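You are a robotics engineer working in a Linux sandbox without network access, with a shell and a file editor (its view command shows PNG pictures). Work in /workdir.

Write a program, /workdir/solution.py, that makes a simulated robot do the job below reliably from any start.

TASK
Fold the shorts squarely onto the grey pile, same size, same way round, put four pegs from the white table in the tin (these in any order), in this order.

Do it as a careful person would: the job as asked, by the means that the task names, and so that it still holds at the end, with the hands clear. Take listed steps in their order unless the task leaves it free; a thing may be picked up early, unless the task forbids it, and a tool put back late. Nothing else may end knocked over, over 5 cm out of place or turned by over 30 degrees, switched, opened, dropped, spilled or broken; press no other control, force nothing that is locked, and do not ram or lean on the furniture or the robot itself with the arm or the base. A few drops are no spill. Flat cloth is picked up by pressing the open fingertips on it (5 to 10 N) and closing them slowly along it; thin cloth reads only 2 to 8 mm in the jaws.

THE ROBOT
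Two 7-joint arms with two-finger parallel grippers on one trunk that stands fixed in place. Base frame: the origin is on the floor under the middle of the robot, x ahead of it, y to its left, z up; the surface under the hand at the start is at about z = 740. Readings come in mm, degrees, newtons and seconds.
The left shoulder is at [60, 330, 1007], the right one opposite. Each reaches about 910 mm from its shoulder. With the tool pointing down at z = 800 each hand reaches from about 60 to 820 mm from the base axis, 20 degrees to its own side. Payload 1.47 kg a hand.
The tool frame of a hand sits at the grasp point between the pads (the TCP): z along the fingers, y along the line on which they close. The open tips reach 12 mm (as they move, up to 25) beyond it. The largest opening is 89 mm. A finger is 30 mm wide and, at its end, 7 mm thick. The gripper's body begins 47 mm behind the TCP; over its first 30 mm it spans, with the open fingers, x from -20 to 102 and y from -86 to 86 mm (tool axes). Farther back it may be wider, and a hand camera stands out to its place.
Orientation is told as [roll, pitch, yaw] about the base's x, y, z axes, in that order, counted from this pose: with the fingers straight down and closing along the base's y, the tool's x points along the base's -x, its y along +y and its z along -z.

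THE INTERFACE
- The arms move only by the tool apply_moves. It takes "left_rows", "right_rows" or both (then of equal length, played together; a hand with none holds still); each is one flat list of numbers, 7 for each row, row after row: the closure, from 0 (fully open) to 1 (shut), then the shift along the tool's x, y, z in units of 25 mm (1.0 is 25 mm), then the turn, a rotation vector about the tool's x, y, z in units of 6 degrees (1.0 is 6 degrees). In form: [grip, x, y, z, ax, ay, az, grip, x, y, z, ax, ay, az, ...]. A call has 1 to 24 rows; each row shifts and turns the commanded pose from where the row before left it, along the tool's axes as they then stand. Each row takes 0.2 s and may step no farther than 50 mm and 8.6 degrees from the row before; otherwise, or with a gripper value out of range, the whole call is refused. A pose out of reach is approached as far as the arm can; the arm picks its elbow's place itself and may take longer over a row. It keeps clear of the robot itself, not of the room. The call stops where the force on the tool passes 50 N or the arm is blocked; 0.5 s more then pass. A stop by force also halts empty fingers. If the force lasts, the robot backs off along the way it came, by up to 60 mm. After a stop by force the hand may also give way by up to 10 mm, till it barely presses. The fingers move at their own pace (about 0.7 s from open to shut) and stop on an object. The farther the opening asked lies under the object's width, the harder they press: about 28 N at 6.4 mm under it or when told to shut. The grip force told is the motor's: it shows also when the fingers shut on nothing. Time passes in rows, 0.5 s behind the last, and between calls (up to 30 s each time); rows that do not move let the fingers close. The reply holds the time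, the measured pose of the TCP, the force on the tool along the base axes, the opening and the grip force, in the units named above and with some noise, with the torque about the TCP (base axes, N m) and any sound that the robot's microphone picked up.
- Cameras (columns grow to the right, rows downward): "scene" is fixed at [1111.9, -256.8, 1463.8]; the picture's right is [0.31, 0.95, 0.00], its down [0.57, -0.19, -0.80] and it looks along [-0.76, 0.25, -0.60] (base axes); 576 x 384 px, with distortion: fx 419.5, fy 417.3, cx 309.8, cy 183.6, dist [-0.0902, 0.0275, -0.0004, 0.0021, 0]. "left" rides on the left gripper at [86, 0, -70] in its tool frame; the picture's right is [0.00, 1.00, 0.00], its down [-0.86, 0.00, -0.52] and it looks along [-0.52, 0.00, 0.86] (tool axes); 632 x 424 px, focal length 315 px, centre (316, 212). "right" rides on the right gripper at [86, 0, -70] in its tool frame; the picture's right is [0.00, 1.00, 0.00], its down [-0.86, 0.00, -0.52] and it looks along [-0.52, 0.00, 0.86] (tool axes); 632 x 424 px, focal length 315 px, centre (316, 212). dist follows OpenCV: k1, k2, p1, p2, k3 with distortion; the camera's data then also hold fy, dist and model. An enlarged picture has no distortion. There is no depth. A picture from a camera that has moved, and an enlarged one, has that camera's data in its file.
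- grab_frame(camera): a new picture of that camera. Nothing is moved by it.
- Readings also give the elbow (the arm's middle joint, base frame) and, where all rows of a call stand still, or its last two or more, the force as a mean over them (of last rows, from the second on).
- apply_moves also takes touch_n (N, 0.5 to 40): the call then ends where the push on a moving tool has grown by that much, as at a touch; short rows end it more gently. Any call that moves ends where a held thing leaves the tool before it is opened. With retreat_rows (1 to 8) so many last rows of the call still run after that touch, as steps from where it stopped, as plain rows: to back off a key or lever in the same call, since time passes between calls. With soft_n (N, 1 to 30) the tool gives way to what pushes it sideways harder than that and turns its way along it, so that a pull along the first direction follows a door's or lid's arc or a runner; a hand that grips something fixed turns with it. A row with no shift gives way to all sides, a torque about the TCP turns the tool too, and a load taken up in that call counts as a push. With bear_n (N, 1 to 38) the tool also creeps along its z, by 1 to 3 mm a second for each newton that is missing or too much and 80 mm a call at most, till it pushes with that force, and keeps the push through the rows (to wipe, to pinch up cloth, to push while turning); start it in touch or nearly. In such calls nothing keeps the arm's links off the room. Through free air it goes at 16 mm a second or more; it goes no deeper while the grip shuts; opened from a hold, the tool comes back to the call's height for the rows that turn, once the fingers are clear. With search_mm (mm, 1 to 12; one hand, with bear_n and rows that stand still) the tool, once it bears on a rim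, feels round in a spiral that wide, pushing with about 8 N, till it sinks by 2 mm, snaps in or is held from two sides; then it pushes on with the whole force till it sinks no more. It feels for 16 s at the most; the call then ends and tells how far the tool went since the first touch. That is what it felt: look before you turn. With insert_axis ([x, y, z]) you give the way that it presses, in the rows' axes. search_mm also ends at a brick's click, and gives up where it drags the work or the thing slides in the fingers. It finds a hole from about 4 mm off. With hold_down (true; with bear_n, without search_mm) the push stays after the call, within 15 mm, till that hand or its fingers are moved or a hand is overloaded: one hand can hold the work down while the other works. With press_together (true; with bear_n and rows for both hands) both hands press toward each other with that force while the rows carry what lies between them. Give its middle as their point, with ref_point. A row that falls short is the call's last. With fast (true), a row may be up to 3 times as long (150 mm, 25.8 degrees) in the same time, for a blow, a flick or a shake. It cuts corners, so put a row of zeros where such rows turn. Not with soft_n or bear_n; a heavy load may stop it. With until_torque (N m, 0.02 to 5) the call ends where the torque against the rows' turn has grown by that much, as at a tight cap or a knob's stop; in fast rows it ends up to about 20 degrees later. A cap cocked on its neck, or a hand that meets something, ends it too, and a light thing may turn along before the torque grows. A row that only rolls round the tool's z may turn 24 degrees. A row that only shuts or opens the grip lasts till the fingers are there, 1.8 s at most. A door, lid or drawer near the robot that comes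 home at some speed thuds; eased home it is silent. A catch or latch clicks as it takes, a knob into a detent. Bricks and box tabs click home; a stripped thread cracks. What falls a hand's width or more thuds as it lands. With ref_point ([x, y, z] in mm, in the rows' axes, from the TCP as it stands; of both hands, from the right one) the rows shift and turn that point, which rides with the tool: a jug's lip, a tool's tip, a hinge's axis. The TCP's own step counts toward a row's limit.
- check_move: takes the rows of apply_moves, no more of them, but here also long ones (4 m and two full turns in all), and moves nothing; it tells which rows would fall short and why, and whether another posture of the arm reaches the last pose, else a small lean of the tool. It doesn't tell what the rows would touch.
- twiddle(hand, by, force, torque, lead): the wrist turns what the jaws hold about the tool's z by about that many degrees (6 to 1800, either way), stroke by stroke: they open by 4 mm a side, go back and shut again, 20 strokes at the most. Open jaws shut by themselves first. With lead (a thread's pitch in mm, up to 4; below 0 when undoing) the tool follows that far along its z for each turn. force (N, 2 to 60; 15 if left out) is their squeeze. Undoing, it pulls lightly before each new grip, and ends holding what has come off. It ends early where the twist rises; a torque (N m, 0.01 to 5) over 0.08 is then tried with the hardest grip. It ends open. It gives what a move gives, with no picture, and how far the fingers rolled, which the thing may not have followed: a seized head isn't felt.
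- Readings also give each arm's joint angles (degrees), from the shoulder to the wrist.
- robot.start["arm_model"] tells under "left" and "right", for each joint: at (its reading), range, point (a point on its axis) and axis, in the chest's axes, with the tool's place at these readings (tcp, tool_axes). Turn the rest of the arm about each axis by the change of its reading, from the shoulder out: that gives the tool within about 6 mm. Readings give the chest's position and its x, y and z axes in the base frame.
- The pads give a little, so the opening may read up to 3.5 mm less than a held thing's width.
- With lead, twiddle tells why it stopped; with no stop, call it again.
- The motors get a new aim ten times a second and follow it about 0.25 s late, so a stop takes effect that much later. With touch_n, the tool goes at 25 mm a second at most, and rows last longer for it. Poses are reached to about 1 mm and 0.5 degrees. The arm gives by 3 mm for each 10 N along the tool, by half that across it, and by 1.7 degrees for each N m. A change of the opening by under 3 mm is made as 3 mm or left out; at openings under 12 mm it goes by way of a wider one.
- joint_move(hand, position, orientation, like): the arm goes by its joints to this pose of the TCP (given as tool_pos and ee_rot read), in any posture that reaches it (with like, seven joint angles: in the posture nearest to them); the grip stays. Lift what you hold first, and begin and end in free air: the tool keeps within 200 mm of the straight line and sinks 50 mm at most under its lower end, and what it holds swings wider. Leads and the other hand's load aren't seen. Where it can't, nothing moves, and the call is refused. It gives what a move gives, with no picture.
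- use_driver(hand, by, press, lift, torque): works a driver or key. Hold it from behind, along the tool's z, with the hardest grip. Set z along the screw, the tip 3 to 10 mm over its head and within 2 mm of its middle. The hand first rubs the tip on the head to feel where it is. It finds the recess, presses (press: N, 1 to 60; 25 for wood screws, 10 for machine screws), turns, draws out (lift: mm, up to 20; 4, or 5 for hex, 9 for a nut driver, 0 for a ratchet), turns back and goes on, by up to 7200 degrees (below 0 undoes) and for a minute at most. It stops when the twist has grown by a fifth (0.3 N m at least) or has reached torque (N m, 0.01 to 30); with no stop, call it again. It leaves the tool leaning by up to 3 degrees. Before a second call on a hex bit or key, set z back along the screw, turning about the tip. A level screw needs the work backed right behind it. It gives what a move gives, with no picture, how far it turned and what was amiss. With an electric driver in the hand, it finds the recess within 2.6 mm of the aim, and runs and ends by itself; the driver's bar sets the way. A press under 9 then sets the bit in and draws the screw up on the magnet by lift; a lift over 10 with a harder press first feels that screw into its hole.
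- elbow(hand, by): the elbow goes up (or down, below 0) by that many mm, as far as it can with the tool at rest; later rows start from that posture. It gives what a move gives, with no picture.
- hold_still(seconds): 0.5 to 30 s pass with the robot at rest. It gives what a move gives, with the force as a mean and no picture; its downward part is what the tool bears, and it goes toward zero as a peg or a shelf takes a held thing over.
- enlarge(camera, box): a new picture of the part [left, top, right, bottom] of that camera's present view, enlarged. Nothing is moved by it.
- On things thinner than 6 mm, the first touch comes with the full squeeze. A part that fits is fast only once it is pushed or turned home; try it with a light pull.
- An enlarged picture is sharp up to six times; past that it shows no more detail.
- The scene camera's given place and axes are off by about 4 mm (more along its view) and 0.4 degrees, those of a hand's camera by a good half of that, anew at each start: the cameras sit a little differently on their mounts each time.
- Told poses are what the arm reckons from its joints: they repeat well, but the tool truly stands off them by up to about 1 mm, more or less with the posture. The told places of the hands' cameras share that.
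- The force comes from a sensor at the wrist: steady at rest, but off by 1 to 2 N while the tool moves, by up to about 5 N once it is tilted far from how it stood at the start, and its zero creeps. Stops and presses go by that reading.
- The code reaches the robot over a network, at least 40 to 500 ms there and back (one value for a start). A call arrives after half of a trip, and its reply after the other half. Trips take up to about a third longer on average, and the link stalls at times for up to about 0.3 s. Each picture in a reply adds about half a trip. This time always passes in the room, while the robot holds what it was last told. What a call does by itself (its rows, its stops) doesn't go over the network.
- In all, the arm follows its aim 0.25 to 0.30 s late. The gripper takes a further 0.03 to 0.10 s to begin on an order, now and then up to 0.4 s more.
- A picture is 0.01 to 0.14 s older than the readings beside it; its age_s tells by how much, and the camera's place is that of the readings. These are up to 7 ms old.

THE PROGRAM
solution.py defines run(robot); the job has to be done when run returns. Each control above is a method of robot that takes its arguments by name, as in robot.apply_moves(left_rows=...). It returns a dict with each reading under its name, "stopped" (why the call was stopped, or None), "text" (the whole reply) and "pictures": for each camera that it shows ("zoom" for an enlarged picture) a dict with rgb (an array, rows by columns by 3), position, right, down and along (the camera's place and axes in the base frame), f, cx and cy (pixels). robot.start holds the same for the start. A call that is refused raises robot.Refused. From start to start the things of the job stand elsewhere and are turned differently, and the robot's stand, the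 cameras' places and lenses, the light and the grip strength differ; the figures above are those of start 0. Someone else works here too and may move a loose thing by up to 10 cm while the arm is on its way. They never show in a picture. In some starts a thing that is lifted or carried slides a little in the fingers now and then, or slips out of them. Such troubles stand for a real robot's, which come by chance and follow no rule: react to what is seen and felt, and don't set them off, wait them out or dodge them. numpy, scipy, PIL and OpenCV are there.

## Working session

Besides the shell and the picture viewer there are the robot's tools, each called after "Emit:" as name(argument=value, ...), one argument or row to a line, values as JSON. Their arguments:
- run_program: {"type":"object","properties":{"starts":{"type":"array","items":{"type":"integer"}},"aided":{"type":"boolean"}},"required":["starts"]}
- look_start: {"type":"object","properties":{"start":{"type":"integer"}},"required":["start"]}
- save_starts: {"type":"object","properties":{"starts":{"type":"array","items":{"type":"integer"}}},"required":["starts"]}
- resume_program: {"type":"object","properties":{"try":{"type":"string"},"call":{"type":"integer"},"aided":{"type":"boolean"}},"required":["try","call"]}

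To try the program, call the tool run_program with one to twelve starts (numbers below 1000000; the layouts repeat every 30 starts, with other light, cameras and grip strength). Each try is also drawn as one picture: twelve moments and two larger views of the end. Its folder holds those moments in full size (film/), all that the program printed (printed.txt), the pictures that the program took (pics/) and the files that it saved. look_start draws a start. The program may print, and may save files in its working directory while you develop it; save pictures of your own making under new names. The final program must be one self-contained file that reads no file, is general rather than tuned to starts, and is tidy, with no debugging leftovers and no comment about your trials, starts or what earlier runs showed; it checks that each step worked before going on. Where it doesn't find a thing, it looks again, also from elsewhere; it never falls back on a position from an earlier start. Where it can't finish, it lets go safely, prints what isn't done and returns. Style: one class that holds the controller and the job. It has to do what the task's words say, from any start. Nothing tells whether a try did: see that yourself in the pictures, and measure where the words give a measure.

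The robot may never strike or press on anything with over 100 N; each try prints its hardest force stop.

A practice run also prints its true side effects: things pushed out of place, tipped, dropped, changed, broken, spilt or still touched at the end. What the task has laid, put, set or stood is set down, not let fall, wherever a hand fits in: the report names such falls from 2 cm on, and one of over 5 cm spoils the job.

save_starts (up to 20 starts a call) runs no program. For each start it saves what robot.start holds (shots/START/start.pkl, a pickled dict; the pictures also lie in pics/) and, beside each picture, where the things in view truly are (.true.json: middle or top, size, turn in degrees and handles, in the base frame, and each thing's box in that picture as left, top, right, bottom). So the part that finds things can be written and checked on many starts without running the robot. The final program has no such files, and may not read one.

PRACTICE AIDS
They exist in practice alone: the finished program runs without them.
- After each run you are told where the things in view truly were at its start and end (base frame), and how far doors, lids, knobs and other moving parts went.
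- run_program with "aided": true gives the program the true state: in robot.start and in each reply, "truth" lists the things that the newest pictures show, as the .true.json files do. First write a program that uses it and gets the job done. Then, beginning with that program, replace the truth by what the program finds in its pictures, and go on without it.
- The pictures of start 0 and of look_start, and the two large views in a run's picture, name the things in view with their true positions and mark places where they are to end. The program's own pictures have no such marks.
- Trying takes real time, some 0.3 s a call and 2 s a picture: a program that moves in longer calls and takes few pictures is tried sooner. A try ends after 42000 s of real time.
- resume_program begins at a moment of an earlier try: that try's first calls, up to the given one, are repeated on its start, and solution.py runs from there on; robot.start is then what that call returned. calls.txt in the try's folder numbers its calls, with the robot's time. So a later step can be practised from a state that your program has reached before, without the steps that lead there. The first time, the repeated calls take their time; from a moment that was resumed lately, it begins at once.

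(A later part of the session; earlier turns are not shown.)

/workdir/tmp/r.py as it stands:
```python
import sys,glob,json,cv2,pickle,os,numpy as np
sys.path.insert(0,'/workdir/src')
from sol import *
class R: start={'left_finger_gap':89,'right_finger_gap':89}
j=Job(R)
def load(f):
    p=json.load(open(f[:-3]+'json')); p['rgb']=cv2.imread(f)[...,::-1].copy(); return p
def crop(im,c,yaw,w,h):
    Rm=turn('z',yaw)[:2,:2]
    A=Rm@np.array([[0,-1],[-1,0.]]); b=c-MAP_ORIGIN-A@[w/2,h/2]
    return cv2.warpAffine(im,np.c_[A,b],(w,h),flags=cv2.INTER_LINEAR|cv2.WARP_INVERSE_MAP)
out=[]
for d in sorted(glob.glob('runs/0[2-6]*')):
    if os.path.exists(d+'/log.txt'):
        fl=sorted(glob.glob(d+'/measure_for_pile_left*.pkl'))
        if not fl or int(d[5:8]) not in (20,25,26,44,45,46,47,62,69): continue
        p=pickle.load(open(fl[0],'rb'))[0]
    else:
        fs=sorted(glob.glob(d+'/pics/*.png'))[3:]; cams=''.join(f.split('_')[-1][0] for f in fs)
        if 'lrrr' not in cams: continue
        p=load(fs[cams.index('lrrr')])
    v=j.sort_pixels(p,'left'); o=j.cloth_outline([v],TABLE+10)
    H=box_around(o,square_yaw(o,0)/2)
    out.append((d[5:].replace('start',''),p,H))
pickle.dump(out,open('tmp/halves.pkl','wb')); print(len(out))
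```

Emit:
resume_program(
  try="065_start524199",
  call=62,
  aided=true,
)

```text
start 524199: the program ran to its end; ended at 182 s after 15 calls; force stops 0; side effects: none; picture: runs/084_start524199/film.png
truly, at the start (base frame, mm): blue shorts middle [463.0, 20.0, 742.0], its own corners (two of the hem, then the upper outer ends) [[225.0, 338.0, 745.0], [225.0, -298.0, 745.0], [705.0, -178.0, 746.0], [704.0, 215.0, 750.0]], the middle of its top edge [705.0, 20.0, 742.0], 100% lying open; peg middle [307.0, 365.0, 748.0], turned 8.0 degrees; peg tin top [460.0, 377.0, 744.0], turned -90.0 degrees; peg middle [270.0, -313.0, 748.0], turned 3.0 degrees; peg middle [242.0, -418.0, 748.0], turned -178.0 degrees; peg middle [297.0, 442.0, 748.0], turned -34.0 degrees; tin middle [460.0, 377.0, 763.0], turned -90.0 degrees
truly, at the end (base frame, mm): blue shorts middle [460.0, -448.0, 782.0], its own corners (two of the hem, then the upper outer ends) [[446.0, -575.0, 773.0], [541.0, -607.0, 775.0], [612.0, -455.0, 773.0], [626.0, -500.0, 779.0]], the middle of its top edge [603.0, -308.0, 788.0], 31% lying open; peg middle [307.0, 365.0, 748.0], turned 8.0 degrees; peg tin top [461.0, 403.0, 744.0], turned -90.0 degrees; peg middle [270.0, -313.0, 748.0], turned 3.0 degrees; peg middle [242.0, -418.0, 748.0], turned -178.0 degrees; peg middle [297.0, 442.0, 748.0], turned -34.0 degrees; folded grey shorts middle [479.0, -458.0, 764.0], turned -89.0 degrees; folded grey shorts middle [484.0, -452.0, 748.0], turned -92.0 degrees; tin middle [461.0, 403.0, 762.0], turned -90.0 degrees
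n,r,f,l [20. -7. -7. 16.] waist [106. 171.] [129. -32.]
touch -2.7999619228321535 [-0.9 -0.1  3.1]
end -4.600669707259726 [-3.5  1.5  6.5]
n,r,f,l [14. -7.  8.  7.] waist [119. 161.] [143. -39.]
touch -3.1000246383516696 [-0.5 -0.4  2.3]
end -5.200024638351692 [-3.5  1.   6.5]
n,r,f,l [11. -7. 13.  5.] waist [121. 160.] [147. -41.]
```

```bash
cd /workdir; python tmp/tv.py 083 084
```

```text
083_start672900 pile [631.0, -443.0, 764.0] -88.0 n,r,f,l [-6. -8.  0. 15.] size [-5.  8.] top 802.0 [[50, -127], [82, -148], [134, -26], [135, -2]] [110. 168.]
083_start672900 pile [631.0, -443.0, 764.0] -88.0 n,r,f,l [-9. -8.  3.  4.] size [-6. -4.] top 805.0 [[50, -127], [82, -148], [136, -33], [137, -20]] [120. 158.]
084_start524199 pile [479.0, -458.0, 764.0] -89.0 n,r,f,l [ 17. -10. -11.  12.] size [5. 2.] top 808.0 [[-36, -116], [58, -149], [127, 4], [127, -35]] [108. 160.]
084_start524199 pile [479.0, -458.0, 764.0] -89.0 n,r,f,l [ 11. -10.   4.   3.] size [15. -7.] top 809.0 [[-35, -116], [59, -150], [132, 1], [141, -43]] [124. 150.]
084_start524199 pile [479.0, -458.0, 764.0] -89.0 n,r,f,l [  8. -10.   8.   1.] size [16. -9.] top 809.0 [[-35, -116], [59, -150], [133, 1], [146, -45]] [127. 148.]
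```

View /workdir/tmp/a.png

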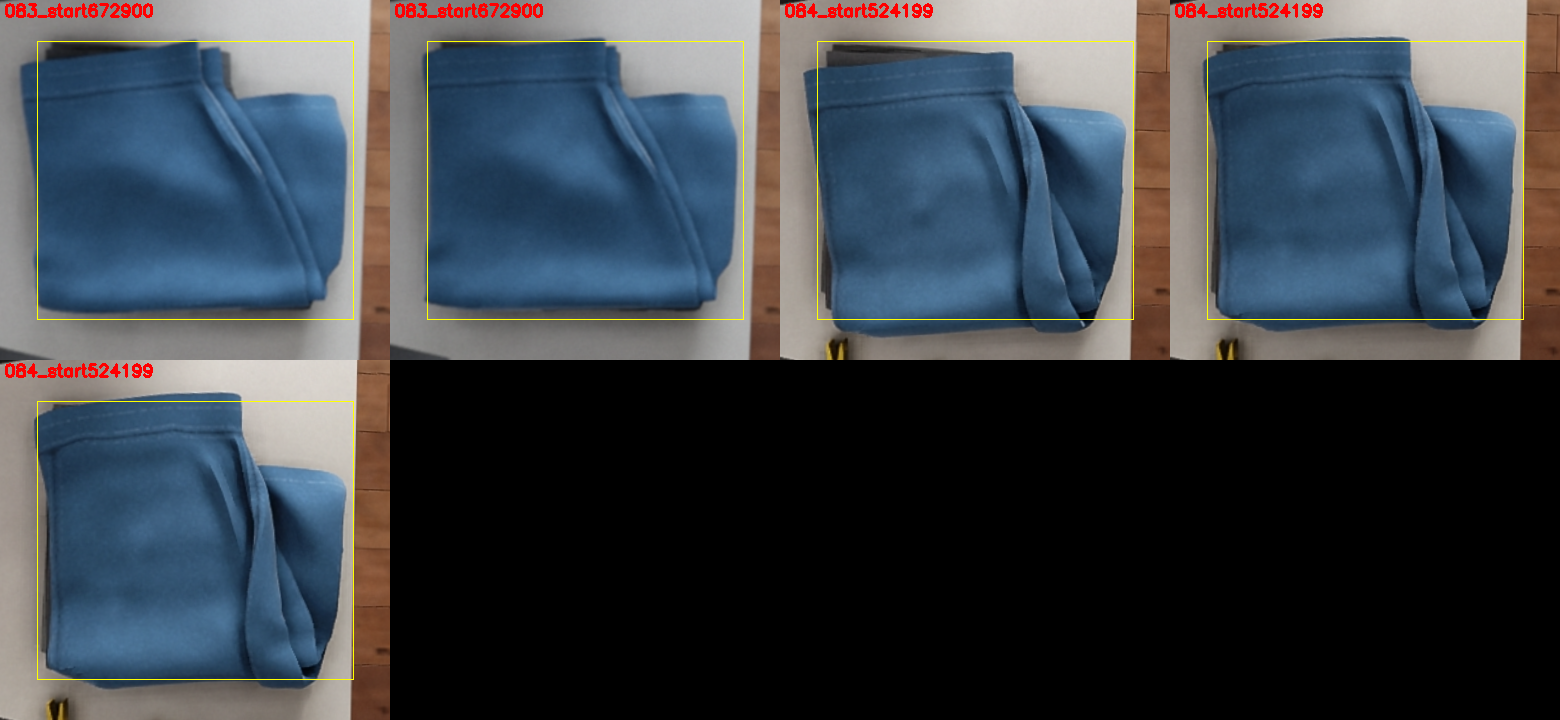

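```bash
cd /workdir; cat tmp/hv.py; cat tmp/r2.py; python tmp/hv.py 071 072 073 074 075 076; for r in 071 072 073; do cat runs/${r}_*/log.txt | grep -v '^      T' | cut -c1-200 | sed -n 1,16p; done
```

```text
import sys,glob,pickle,cv2,numpy as np
sys.path.insert(0,'/workdir/src')
from sol import *
class R: start={'left_finger_gap':89,'right_finger_gap':89}
j=Job(R)
def crop(p,v,c,yaw,z,w,h):
    im=j.warp(v,p['rgb'],z); Rm=turn('z',yaw)[:2,:2]
    A=Rm@np.array([[0,-1],[-1,0.]]); b=c-MAP_ORIGIN-A@[w/2,h/2]
    return cv2.warpAffine(im,np.c_[A,b],(w,h),flags=cv2.INTER_LINEAR|cv2.WARP_INVERSE_MAP)[...,::-1].copy()
num=lambda f:int(f.split('_')[-1][:-4])
rows=[]
for d in (sorted(sum((glob.glob(f'runs/{a}_*') for a in sys.argv[1:]),[])) or [sorted(glob.glob('runs/*'))[-1]]):
    t=[]
    for f in sorted(glob.glob(d+'/*.pkl'),key=num):
        p=pickle.load(open(f,'rb'))[0]; n=f.split('/')[-1]
        if n.startswith('measure_for_pile_left'):
            v=j.sort_pixels(p,'left'); o=j.cloth_outline([v],TABLE+10); t.append(cv2.resize(crop(p,v,(o.min(0)+o.max(0))/2,0,TABLE+12,450,560),(308,384)))
        elif n.startswith('rep_scene') and len(t)<0: t.append(p['rgb'][:,100:500,::-1])
        elif n.startswith('misfit_right'):
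            v=j.sort_pixels(p,'right'); o=j.cloth_outline([v],PILE_TOP+10); t.append(crop(p,v,(o.min(0)+o.max(0))/2,0,PILE_TOP+10,400,384))
    t=[cv2.copyMakeBorder(x,0,0,0,400-x.shape[1],0) for x in t]
    while len(t)%5: t.append(t[0]*0)
    rows+=[np.hstack(t[i:i+5]) for i in range(0,len(t),5)]
cv2.imwrite('tmp/a.png',np.vstack(rows))
exec(open('/workdir/tmp/r.py').read().split('out=[]')[0])
res=[]
for n,p,H in pickle.load(open('tmp/halves.pkl','rb')):
    v=j.sort_pixels(p,'left')
    lev=cv2.GaussianBlur(j.warp(v,v['level'],TABLE+10),(0,0),1.2)
    sharp=np.abs(cv2.Laplacian(lev,cv2.CV_32F,ksize=1))
    inner=cv2.erode(cv2.morphologyEx(j.top_view(v,v['blue'],TABLE+10),cv2.MORPH_CLOSE,np.ones((15,15),np.uint8)),cv2.getStructuringElement(cv2.MORPH_ELLIPSE,(81,81)))
    gx,gy=np.gradient(lev); g=np.hypot(gx,gy)*inner
    G=crop(g,H['centre'],H['yaw'],400,540)
    rowmax=G[270-int(H['size'][0]/2)+55:270+int(H['size'][0]/2)-40].max(1)
    im=crop(j.warp(v,p['rgb'],TABLE+10),H['centre'],H['yaw'],400,540)[...,::-1].copy()
    im[G>0.035]=(0,0,255)
    res.append(((rowmax>0.035).mean(),np.median(rowmax),n,H['size'].round(),im))
res.sort(key=lambda r:-r[0])
print(' '.join(f'{r[2]}:{r[0]:.2f}/{r[1]:.3f}' for r in res))
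t=[]
for r in res[:27]:
    im=cv2.resize(r[4],(222,300),interpolation=cv2.INTER_AREA); cv2.putText(im,f'{r[2]} {r[0]:.2f}',(2,14),0,0.5,(0,255,255),1); t.append(im)
cv2.imwrite('tmp/a.png',np.vstack([np.hstack(t[i:i+9]) for i in range(0,27,9)]))
start None {}
[1] measure_for_pile JM t=86.5  | r [505,-359,1072] f=[0,0,0] gap=88.5 q=[8,-6,0,103,-22,86,100]
[2] measure_for_pile JM t=87.5  | l [473,-40,1072] f=[0,0,0] gap=88.8 q=[1,5,36,96,16,68,-58]
[3] measure_for_pile t=88.5  | l [473,-40,1072] f=[0,0,0] gap=88.8 q=[1,5,36,96,16,68,-58] | r [505,-359,1072] f=[0,0,0] gap=88.5 q=[8,-6,0,103,-22,86,100]
[4] measure_for_pile pic left
[5] measure_for_pile pic right
   = find_pile {'centre': [477.5, -402.6], 'yaw': 1.5, 'size': [272.0, 310.0]}
   = measure_for_pile {'centre': [463.4, -72.2], 'yaw': 0.6, 'size': [478.3, 339.2]}
[6] rep pic scene
[7] hang_out t=93.3  | l [503,-29,770] f=[0,0,0] gap=30.0 q=[17,34,25,103,-19,47,-39] | r [293,-68,770] f=[0,0,0] gap=30.0 q=[25,-3,24,153,2,30,136]
[8] hang_out t=95.0  | l [504,-28,750] f=[0,0,0] gap=30.0 q=[18,36,24,103,-20,45,-37] | r [295,-67,749] f=[0,0,0] gap=30.0 q=[25,2,23,153,-2,25,139]
[9] hang_out t=98.2  | l [505,-197,750] f=[0,0,0] gap=30.0 q=[38,60,22,60,-21,63,-31] | r [296,-237,749] f=[0,0,0] gap=30.0 q=[14,-14,9,170,5,27,108]
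[10] hang_out>rep pic scene
[11] hang_out t=100.9  | l [505,-198,868] f=[0,0,0] gap=30.0 q=[39,54,23,51,-19,78,-32] | r [296,-237,870] f=[0,0,0] gap=30.0 q=[16,-41,6,164,4,58,107]
[12] measure_for_pile JM t=103.1  | r [505,-360,1073] f=[0,0,0] gap=30.0 q=[7,-6,1,104,-22,86,100]
[13] measure_for_pile JM t=105.9  | l [473,-41,1072] f=[0,0,0] gap=30.0 q=[2,5,36,96,16,68,-58]
start None {}
[1] measure_for_pile JM t=86.5  | r [505,-359,1072] f=[0,0,0] gap=88.5 q=[8,-6,0,103,-22,86,100]
[2] measure_for_pile JM t=87.5  | l [473,-40,1072] f=[0,0,0] gap=88.8 q=[1,5,36,96,16,68,-58]
[3] measure_for_pile t=88.5  | l [473,-40,1072] f=[0,0,0] gap=88.8 q=[1,5,36,96,16,68,-58] | r [505,-359,1072] f=[0,0,0] gap=88.5 q=[8,-6,0,103,-22,86,100]
[4] measure_for_pile pic left
[5] measure_for_pile pic right
   = find_pile {'centre': [477.5, -402.6], 'yaw': 1.5, 'size': [272.0, 310.0]}
   = measure_for_pile {'centre': [463.4, -72.2], 'yaw': 0.6, 'size': [478.3, 339.2]}
[6] rep pic left
[7] hang_out>smooth t=93.6  | l [523,46,767] f=[0,0,0] gap=14.1 q=[9,30,24,110,-17,44,-47] | r [312,36,767] f=[0,0,0] gap=14.1 q=[31,14,24,134,-10,34,153]
[8] hang_out>smooth t=98.8  | l [526,-161,749] f=[0,1,1] gap=14.1 q=[34,56,21,67,-20,60,-33] | r [317,-219,748] f=[0,1,1] gap=14.1 q=[14,-11,11,167,6,23,109]
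[9] hang_out>smooth t=100.6  | l [524,-162,877] f=[0,0,0] gap=14.1 q=[34,49,23,59,-18,75,-35] | r [315,-217,876] f=[0,0,0] gap=14.1 q=[14,-35,10,159,7,56,108]
[10] measure_for_pile JM t=102.9  | r [505,-359,1073] f=[0,0,0] gap=14.1 q=[6,-6,2,103,-22,86,100]
[11] measure_for_pile JM t=104.9  | l [473,-40,1072] f=[0,0,0] gap=14.1 q=[3,5,34,96,16,68,-58]
[12] measure_for_pile t=106.5  | l [474,-40,1073] f=[0,0,0] gap=88.8 q=[3,5,34,95,16,68,-58] | r [504,-359,1073] f=[0,0,0] gap=88.8 q=[6,-6,2,103,-22,86,100]
[13] measure_for_pile pic left
start None {}
[1] measure_for_pile JM t=94.0  | r [501,-412,1073] f=[0,0,0] gap=88.7 q=[-1,-7,2,106,-22,83,94]
[2] measure_for_pile JM t=95.0  | l [473,-92,1073] f=[0,0,0] gap=88.7 q=[9,12,36,88,10,67,-50]
[3] measure_for_pile t=96.1  | l [473,-92,1073] f=[0,0,0] gap=88.7 q=[9,12,36,88,10,67,-50] | r [501,-412,1073] f=[0,0,0] gap=88.7 q=[-1,-7,2,106,-22,83,94]
[4] measure_for_pile pic left
[5] measure_for_pile pic right
   = find_pile {'centre': [477.5, -457.8], 'yaw': 0.4, 'size': [272.0, 310.0]}
   = measure_for_pile {'centre': [460.0, -145.5], 'yaw': -0.1, 'size': [486.1, 329.8]}
[6] rep pic left
[7] hang_out>smooth t=101.2  | l [518,-43,768] f=[0,0,0] gap=14.4 q=[20,37,23,98,-18,49,-40] | r [307,-63,766] f=[0,0,0] gap=14.0 q=[18,0,29,151,-1,29,138]
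[8] hang_out>smooth t=105.7  | l [516,-215,748] f=[-1,1,1] gap=14.0 q=[42,66,20,48,-20,67,-33] | r [307,-273,748] f=[0,0,0] gap=14.0 q=[5,-14,10,170,6,27,99]
[9] hang_out>smooth t=107.4  | l [517,-210,877] f=[0,0,0] gap=14.4 q=[40,54,21,50,-18,74,-33] | r [308,-273,877] f=[0,0,0] gap=14.0 q=[5,-41,8,163,6,59,98]
[10] measure_for_pile JM t=109.7  | r [501,-411,1073] f=[0,0,0] gap=14.0 q=[-3,-7,4,106,-22,82,93]
[11] measure_for_pile JM t=111.6  | l [474,-91,1073] f=[0,0,0] gap=14.4 q=[10,12,34,88,10,67,-50]
[12] measure_for_pile t=113.3  | l [473,-91,1073] f=[0,0,0] gap=88.7 q=[10,13,34,88,10,67,-50] | r [501,-412,1073] f=[0,0,0] gap=88.7 q=[-3,-7,4,106,-22,82,93]
[13] measure_for_pile pic left
```

View /workdir/tmp/a.png

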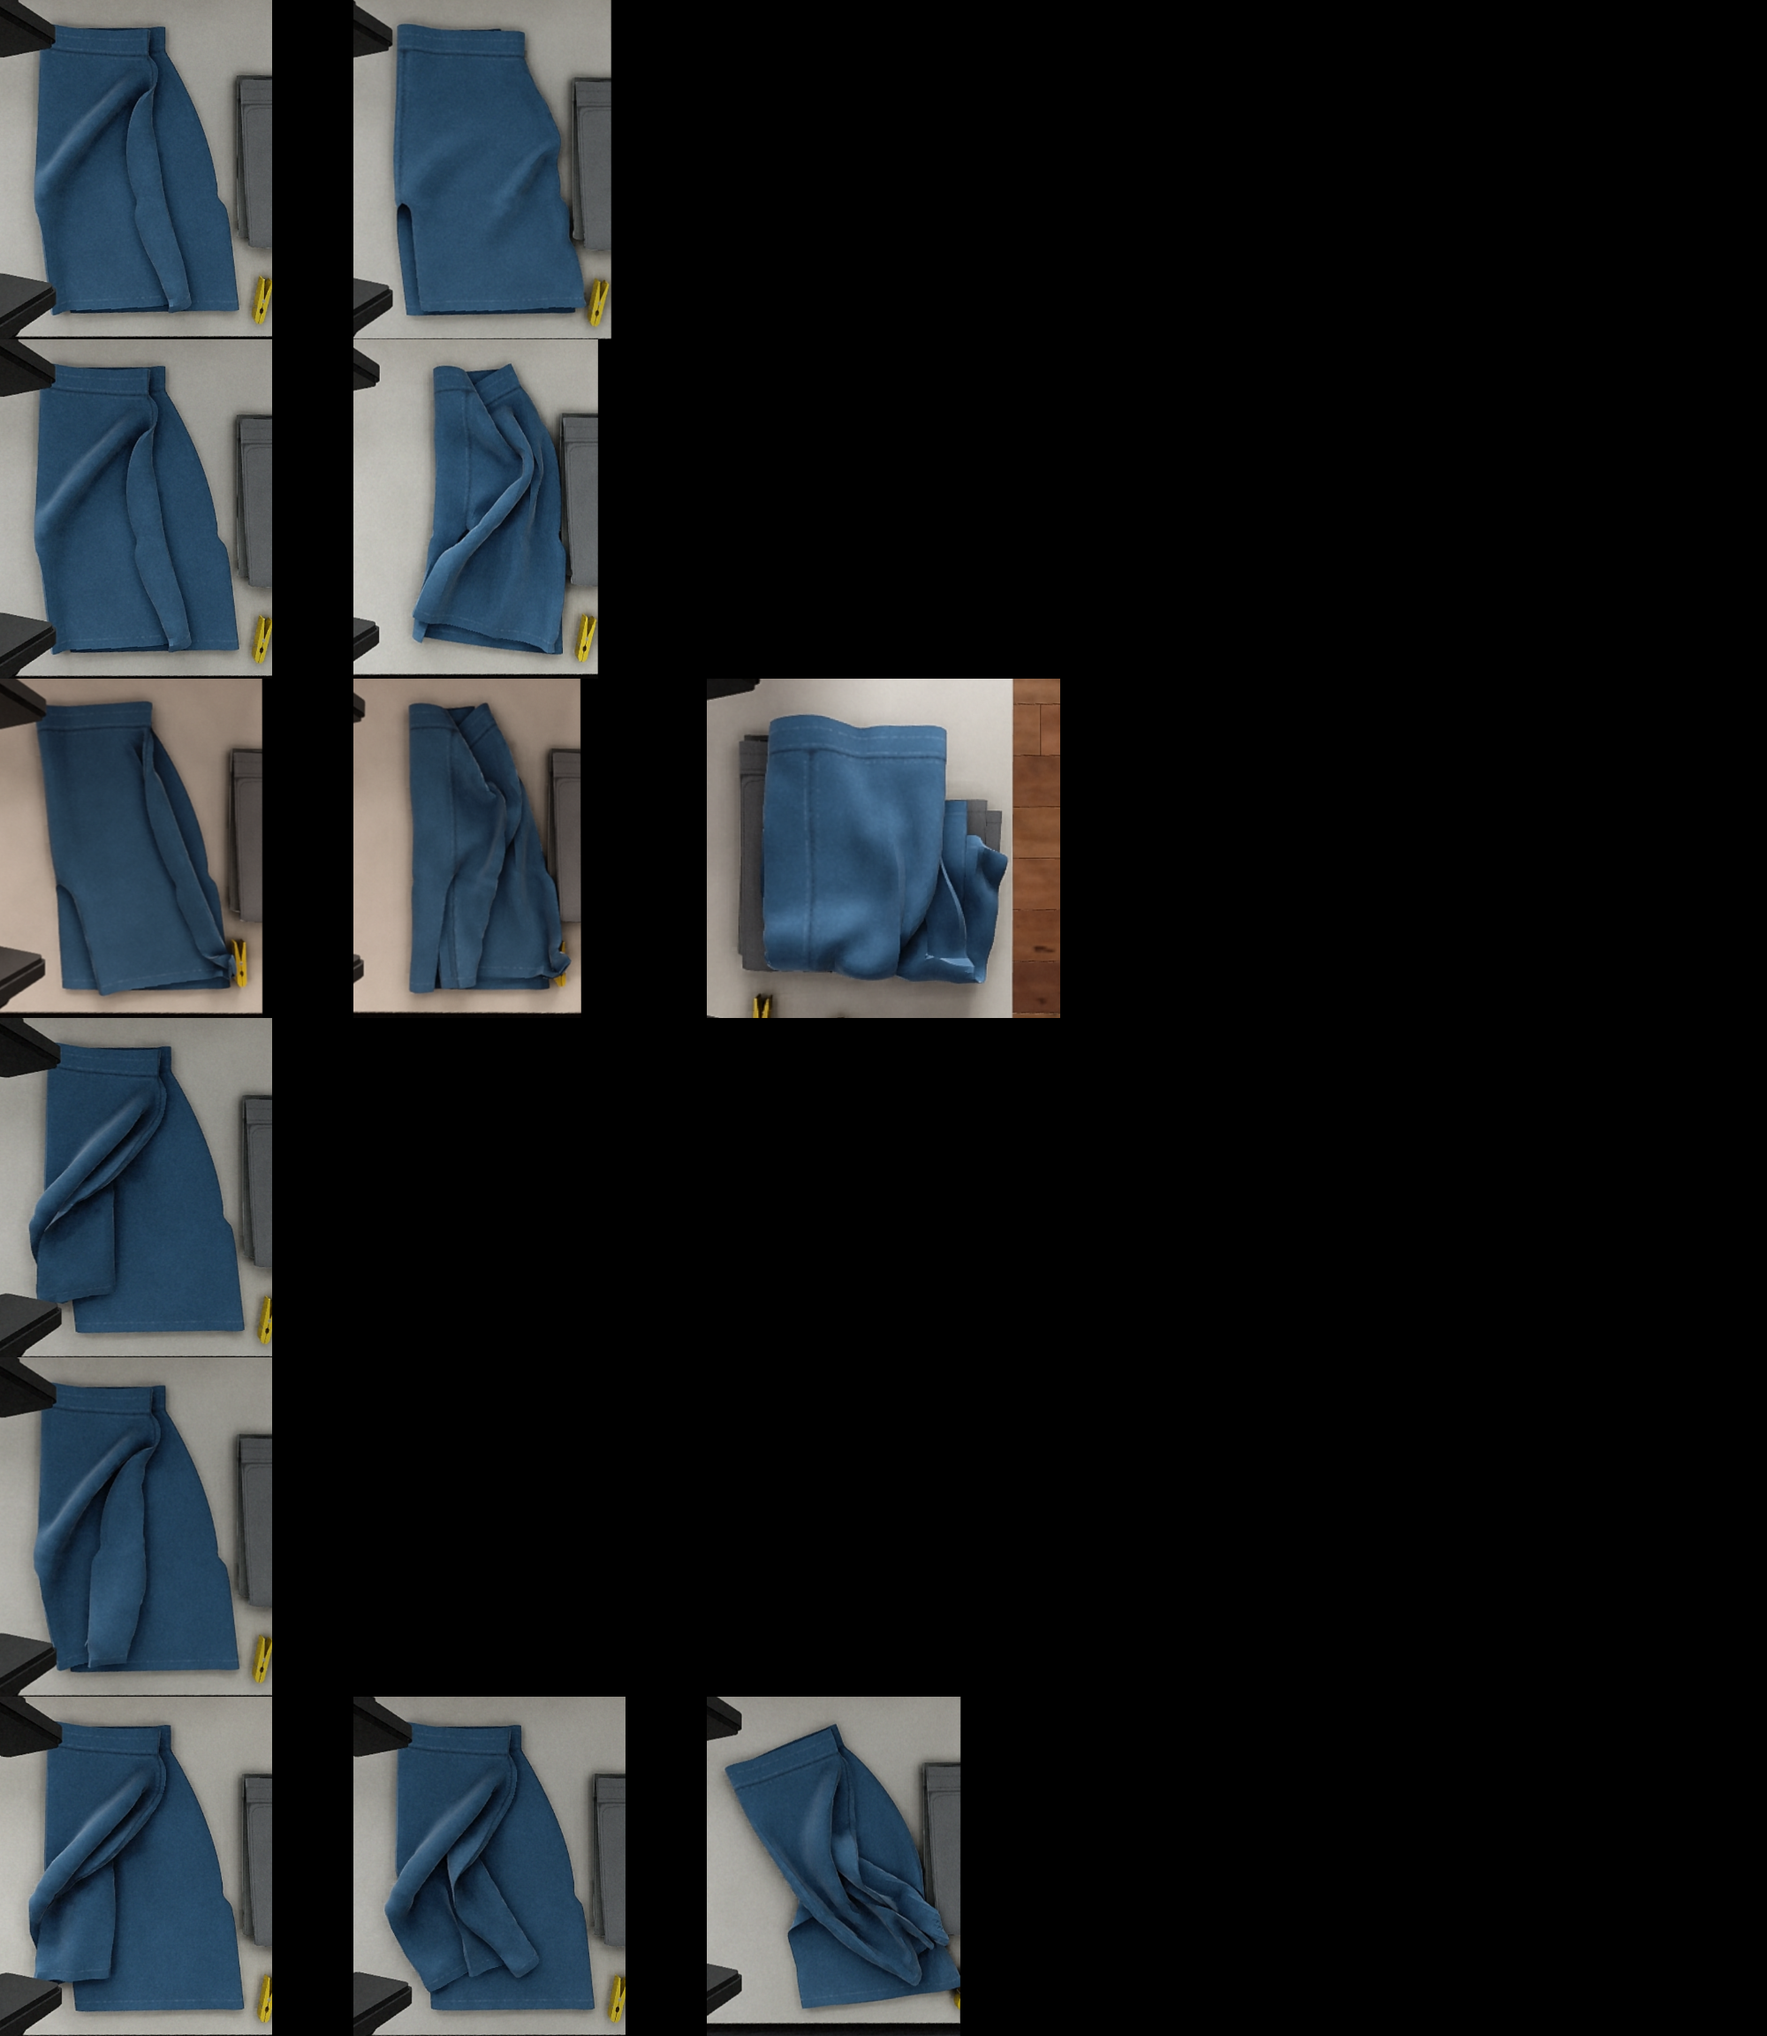

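```bash
cd /workdir; cat tmp/r.py | head -30; python tmp/r2.py
```

```text
import sys,glob,json,cv2,pickle,os,numpy as np
sys.path.insert(0,'/workdir/src')
from sol import *
class R: start={'left_finger_gap':89,'right_finger_gap':89}
j=Job(R)
def load(f):
    p=json.load(open(f[:-3]+'json')); p['rgb']=cv2.imread(f)[...,::-1].copy(); return p
def crop(im,c,yaw,w,h):
    Rm=turn('z',yaw)[:2,:2]
    A=Rm@np.array([[0,-1],[-1,0.]]); b=c-MAP_ORIGIN-A@[w/2,h/2]
    return cv2.warpAffine(im,np.c_[A,b],(w,h),flags=cv2.INTER_LINEAR|cv2.WARP_INVERSE_MAP)
out=[]
for d in sorted(glob.glob('runs/0[2-6]*')):
    if os.path.exists(d+'/log.txt'):
        fl=sorted(glob.glob(d+'/measure_for_pile_left*.pkl'))
        if not fl or int(d[5:8]) not in (20,25,26,44,45,46,47,62,69): continue
        p=pickle.load(open(fl[0],'rb'))[0]
    else:
        fs=sorted(glob.glob(d+'/pics/*.png'))[3:]; cams=''.join(f.split('_')[-1][0] for f in fs)
        if 'lrrr' not in cams: continue
        p=load(fs[cams.index('lrrr')])
    v=j.sort_pixels(p,'left'); o=j.cloth_outline([v],TABLE+10)
    H=box_around(o,square_yaw(o,0)/2)
    out.append((d[5:].replace('start',''),p,H))
pickle.dump(out,open('tmp/halves.pkl','wb')); print(len(out))
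025_115:0.98/0.125 025_25:0.98/0.115 025_85:0.98/0.126 025_55:0.97/0.099 065_162194:0.95/0.151 065_524199:0.94/0.100 027_727625:0.86/0.067 044_290578:0.84/0.057 047_931032:0.83/0.084 065_731440:0.83/0.045 069_162194:0.83/0.139 055_856282:0.78/0.074 065_671722:0.77/0.126 020_4:0.76/0.048 050_200176:0.73/0.057 050_828061:0.71/0.065 035_290578:0.66/0.045 027_250773:0.64/0.040 035_748481:0.64/0.044 027_931032:0.62/0.042 020_14:0.59/0.038 027_954190:0.45/0.033 027_123750:0.43/0.032 055_513848:0.43/0.032 065_417982:0.41/0.029 050_142610:0.39/0.031 020_11:0.39/0.032 050_867122:0.37/0.030 046_748481:0.37/0.030 065_164595:0.36/0.031 050_962689:0.34/0.028 027_378802:0.34/0.030 020_0:0.33/0.029 050_5301:0.33/0.026 055_361541:0.30/0.031 045_119067:0.29/0.027 065_872689:0.26/0.021 055_240458:0.23/0.015 065_672900:0.23/0.014 055_612343:0.21/0.017 035_15978:0.21/0.026 050_594084:0.21/0.020 035_649059:0.18/0.011 050_178013:0.17/0.011 026_85:0.17/0.017 020_9:0.15/0.013 035_232109:0.14/0.016 020_12:0.14/0.016 065_383929:0.14/0.018 026_115:0.12/0.017 035_119067:0.09/0.025 050_841575:0.09/0.012 035_974534:0.09/0.016 055_707453:0.09/0.015 062_589193:0.09/0.016 027_691776:0.08/0.018 020_5:0.08/0.015 050_723655:0.07/0.015 035_182047:0.07/0.014 065_14183:0.06/0.017 026_145:0.05/0.022 027_699188:0.05/0.014 054_747925:0.05/0.015 026_25:0.05/0.013 020_16:0.04/0.018 020_24:0.04/0.017 020_1:0.03/0.015 065_906293:0.02/0.012 054_777055:0.02/0.011 026_55:0.01/0.015 020_13:0.00/0.011 020_33:0.00/0.011 027_834467:0.00/0.012 027_873013:0.00/0.014 035_254306:0.00/0.015 035_625414:0.00/0.013 055_412547:0.00/0.014 055_754134:0.00/0.012 065_911950:0.00/0.010
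```

View /workdir/tmp/a.png

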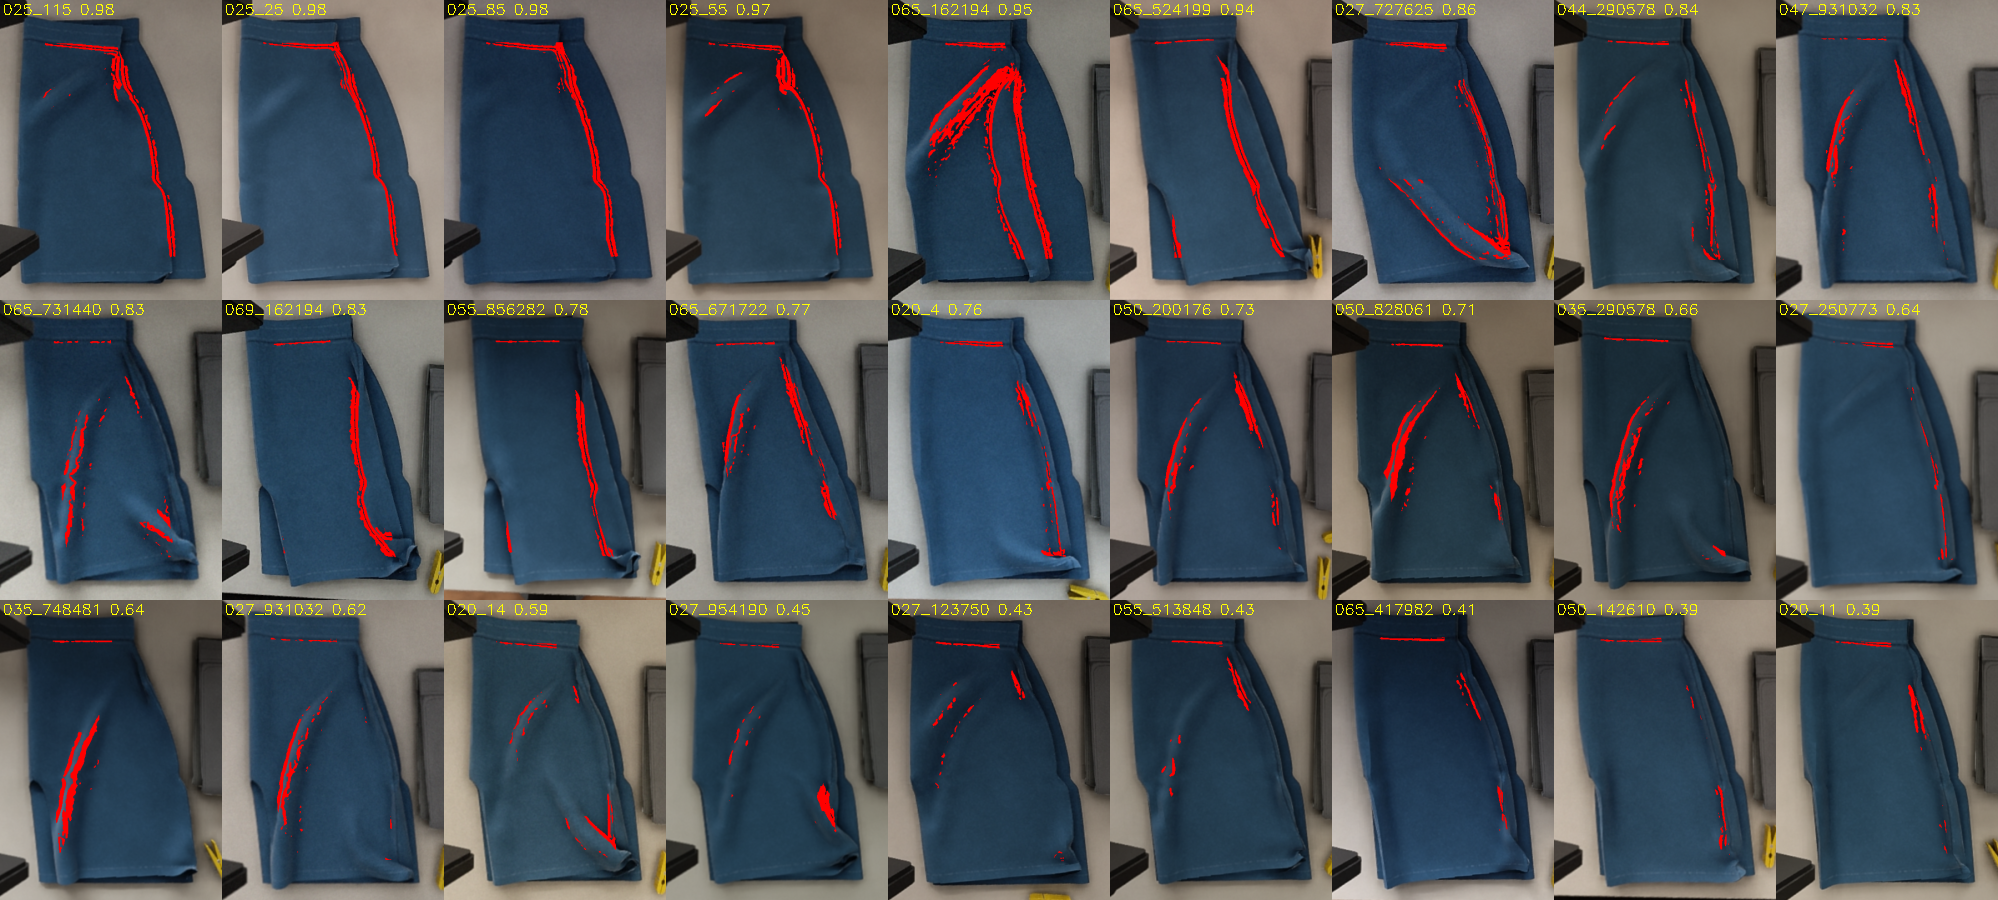

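```bash
cd /workdir; for r in 066 067; do grep -v '^      T' runs/${r}_*/log.txt | cut -c1-330 | sed -n 1,10p; echo; done; cat runs/066_*/printed.txt | head
```

```text
time: 65.6
left_tool_pos: [611.9, 75.8, 967.5]
left_ee_rot: [-0.2, 0.0, 161.9]
left_ft_force: [0.3, 0.2, -0.2]
left_wrist_torque: [-0.02, 0.09, -0.02]
left_finger_gap: 2.4
left_grip_force: 27.9
left_joint angles: [-4.1, 33.2, 40.6, 79.1, -21.7, 75.6, 19.2]
left_elbow: [256.1, 309.8, 1230.1]
right_tool_pos: [262.4, 85.9, 1088.2]grep: runs/066_*/log.txt: No such file or directory
grep: runs/067_*/log.txt: No such file or directory
```

```bash
cd /workdir; grep -E "time|stop|left the|right_tool_pos|right_finger" runs/067_*/printed.txt | cut -c1-300; grep -v '^      T' runs/069_*/log.txt | cut -c1-260 | sed -n 1,14p; grep -v '^      T' runs/075_*/log.txt | cut -c1-260 | sed -n 1,10p
```

```text
time: 70.3
right_tool_pos: [265.1, -139.4, 867.6]
right_finger_gap: 0.0
stopped in row 20 (right hand): the held thing left the tool; the commanded pose is now the measured one
start None {}
   = touches_tin False
   = side_grip [-20, 0, [615.4, 290.2, 743.0]]
   = corner_grip [85, 39, [246.5, 372.5, 743.0]]
[1] fold_in_half>fold_lengthwise>take_edge t=62.2  | l [608,262,779] f=[0,0,0] gap=2.4 q=[-26,34,37,107,-26,48,5] | r [260,369,780] f=[0,0,-1] gap=8.7 q=[30,62,52,90,-82,21,36]
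[2] fold_in_half>fold_lengthwise>take_edge t=64.0  | l [609,272,742] f=[0,0,2] gap=2.4 q=[-25,37,34,107,-29,44,5] | r [260,380,744] f=[-1,0,3] gap=23.7 q=[34,67,48,85,-85,19,38]
[3] lf>fold_lengthwise>take_edge>pinch>pinch t=65.6  | r [252,371,775] f=[0,0,0] gap=42.3 q=[31,63,51,90,-84,21,38]
[4] lf>fold_lengthwise>take_edge>pinch>pinch t=66.8  | r [251,372,747] f=[0,0,0] gap=42.3 q=[33,65,48,88,-88,19,41]
[5] lf>fold_lengthwise>take_edge>pinch>pinch t=68.5  | r [252,380,743] f=[0,-2,6] gap=42.9 q=[34,66,48,86,-88,19,41]
[6] lf>fold_lengthwise>take_edge>pinch>pinch t=71.1  | r [269,381,743] f=[-2,-2,8] gap=2.7 q=[33,68,49,85,-85,18,36]
[7] fold_in_half>fold_lengthwise>take_edge t=72.5  | l [609,260,783] f=[0,0,0] gap=2.4 q=[-25,33,36,107,-25,49,4] | r [270,367,778] f=[0,0,0] gap=2.7 q=[29,62,51,90,-82,20,35]
[8] fold_in_half>fold_lengthwise t=76.2  | l [609,76,940] f=[0,0,0] gap=2.4 q=[-6,33,42,81,-22,75,20] | r [266,95,1061] f=[1,1,-1] gap=2.7 q=[-56,51,126,137,-45,41,39]
[9] fold_in_half>fold_lengthwise t=81.9  | l [612,-89,774] f=[-2,-1,0] gap=2.4 q=[21,61,32,57,-29,69,39] | r [280,-194,782] f=[2,0,1] gap=2.7 q=[-96,1,148,150,-28,63,157]
[10] fold_in_half>fold_lengthwise t=83.1  | l [612,-103,761] f=[-1,0,0] gap=2.4 q=[24,65,31,53,-30,69,40] | r [280,-218,760] f=[2,0,1] gap=2.4 q=[-96,-2,146,152,-30,58,157]
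start None {}
   = touches_tin False
   = side_grip [-20, 0, [615.4, 290.2, 743.0]]
   = corner_grip [85, 39, [246.5, 372.5, 743.0]]
[1] fold_in_half>fold_lengthwise>take_edge t=62.2  | l [609,261,779] f=[0,0,0] gap=2.4 q=[-26,34,37,107,-26,48,5] | r [260,368,779] f=[0,0,-1] gap=8.7 q=[30,62,52,90,-82,21,36]
[2] fold_in_half>fold_lengthwise t=65.6  | l [611,76,943] f=[0,0,0] gap=2.4 q=[-5,33,41,80,-22,75,19] | r [256,95,1063] f=[1,0,-1] gap=8.7 q=[-56,52,127,137,-45,42,40]
[3] fold_in_half>fold_lengthwise t=69.7  | l [611,-36,827] f=[0,0,0] gap=2.4 q=[12,50,36,70,-29,68,35] | r [262,-99,873] f=[0,0,0] gap=14.4 q=[-96,40,149,161,-38,54,123]
[4] fold_in_half>fold_lengthwise t=70.9  | r [262,-99,873] f=[0,0,0] gap=0.0 q=[-96,40,149,160,-38,54,123]
[5] fold_in_half>fold_lengthwise>rep pic scene
[6] fold_in_half>fold_lengthwise t=74.6  | l [612,-105,759] f=[0,0,0] gap=2.4 q=[24,65,31,52,-30,69,40] | r [269,-223,767] f=[0,0,0] gap=0.0 q=[-110,27,129,167,-31,44,134]
```

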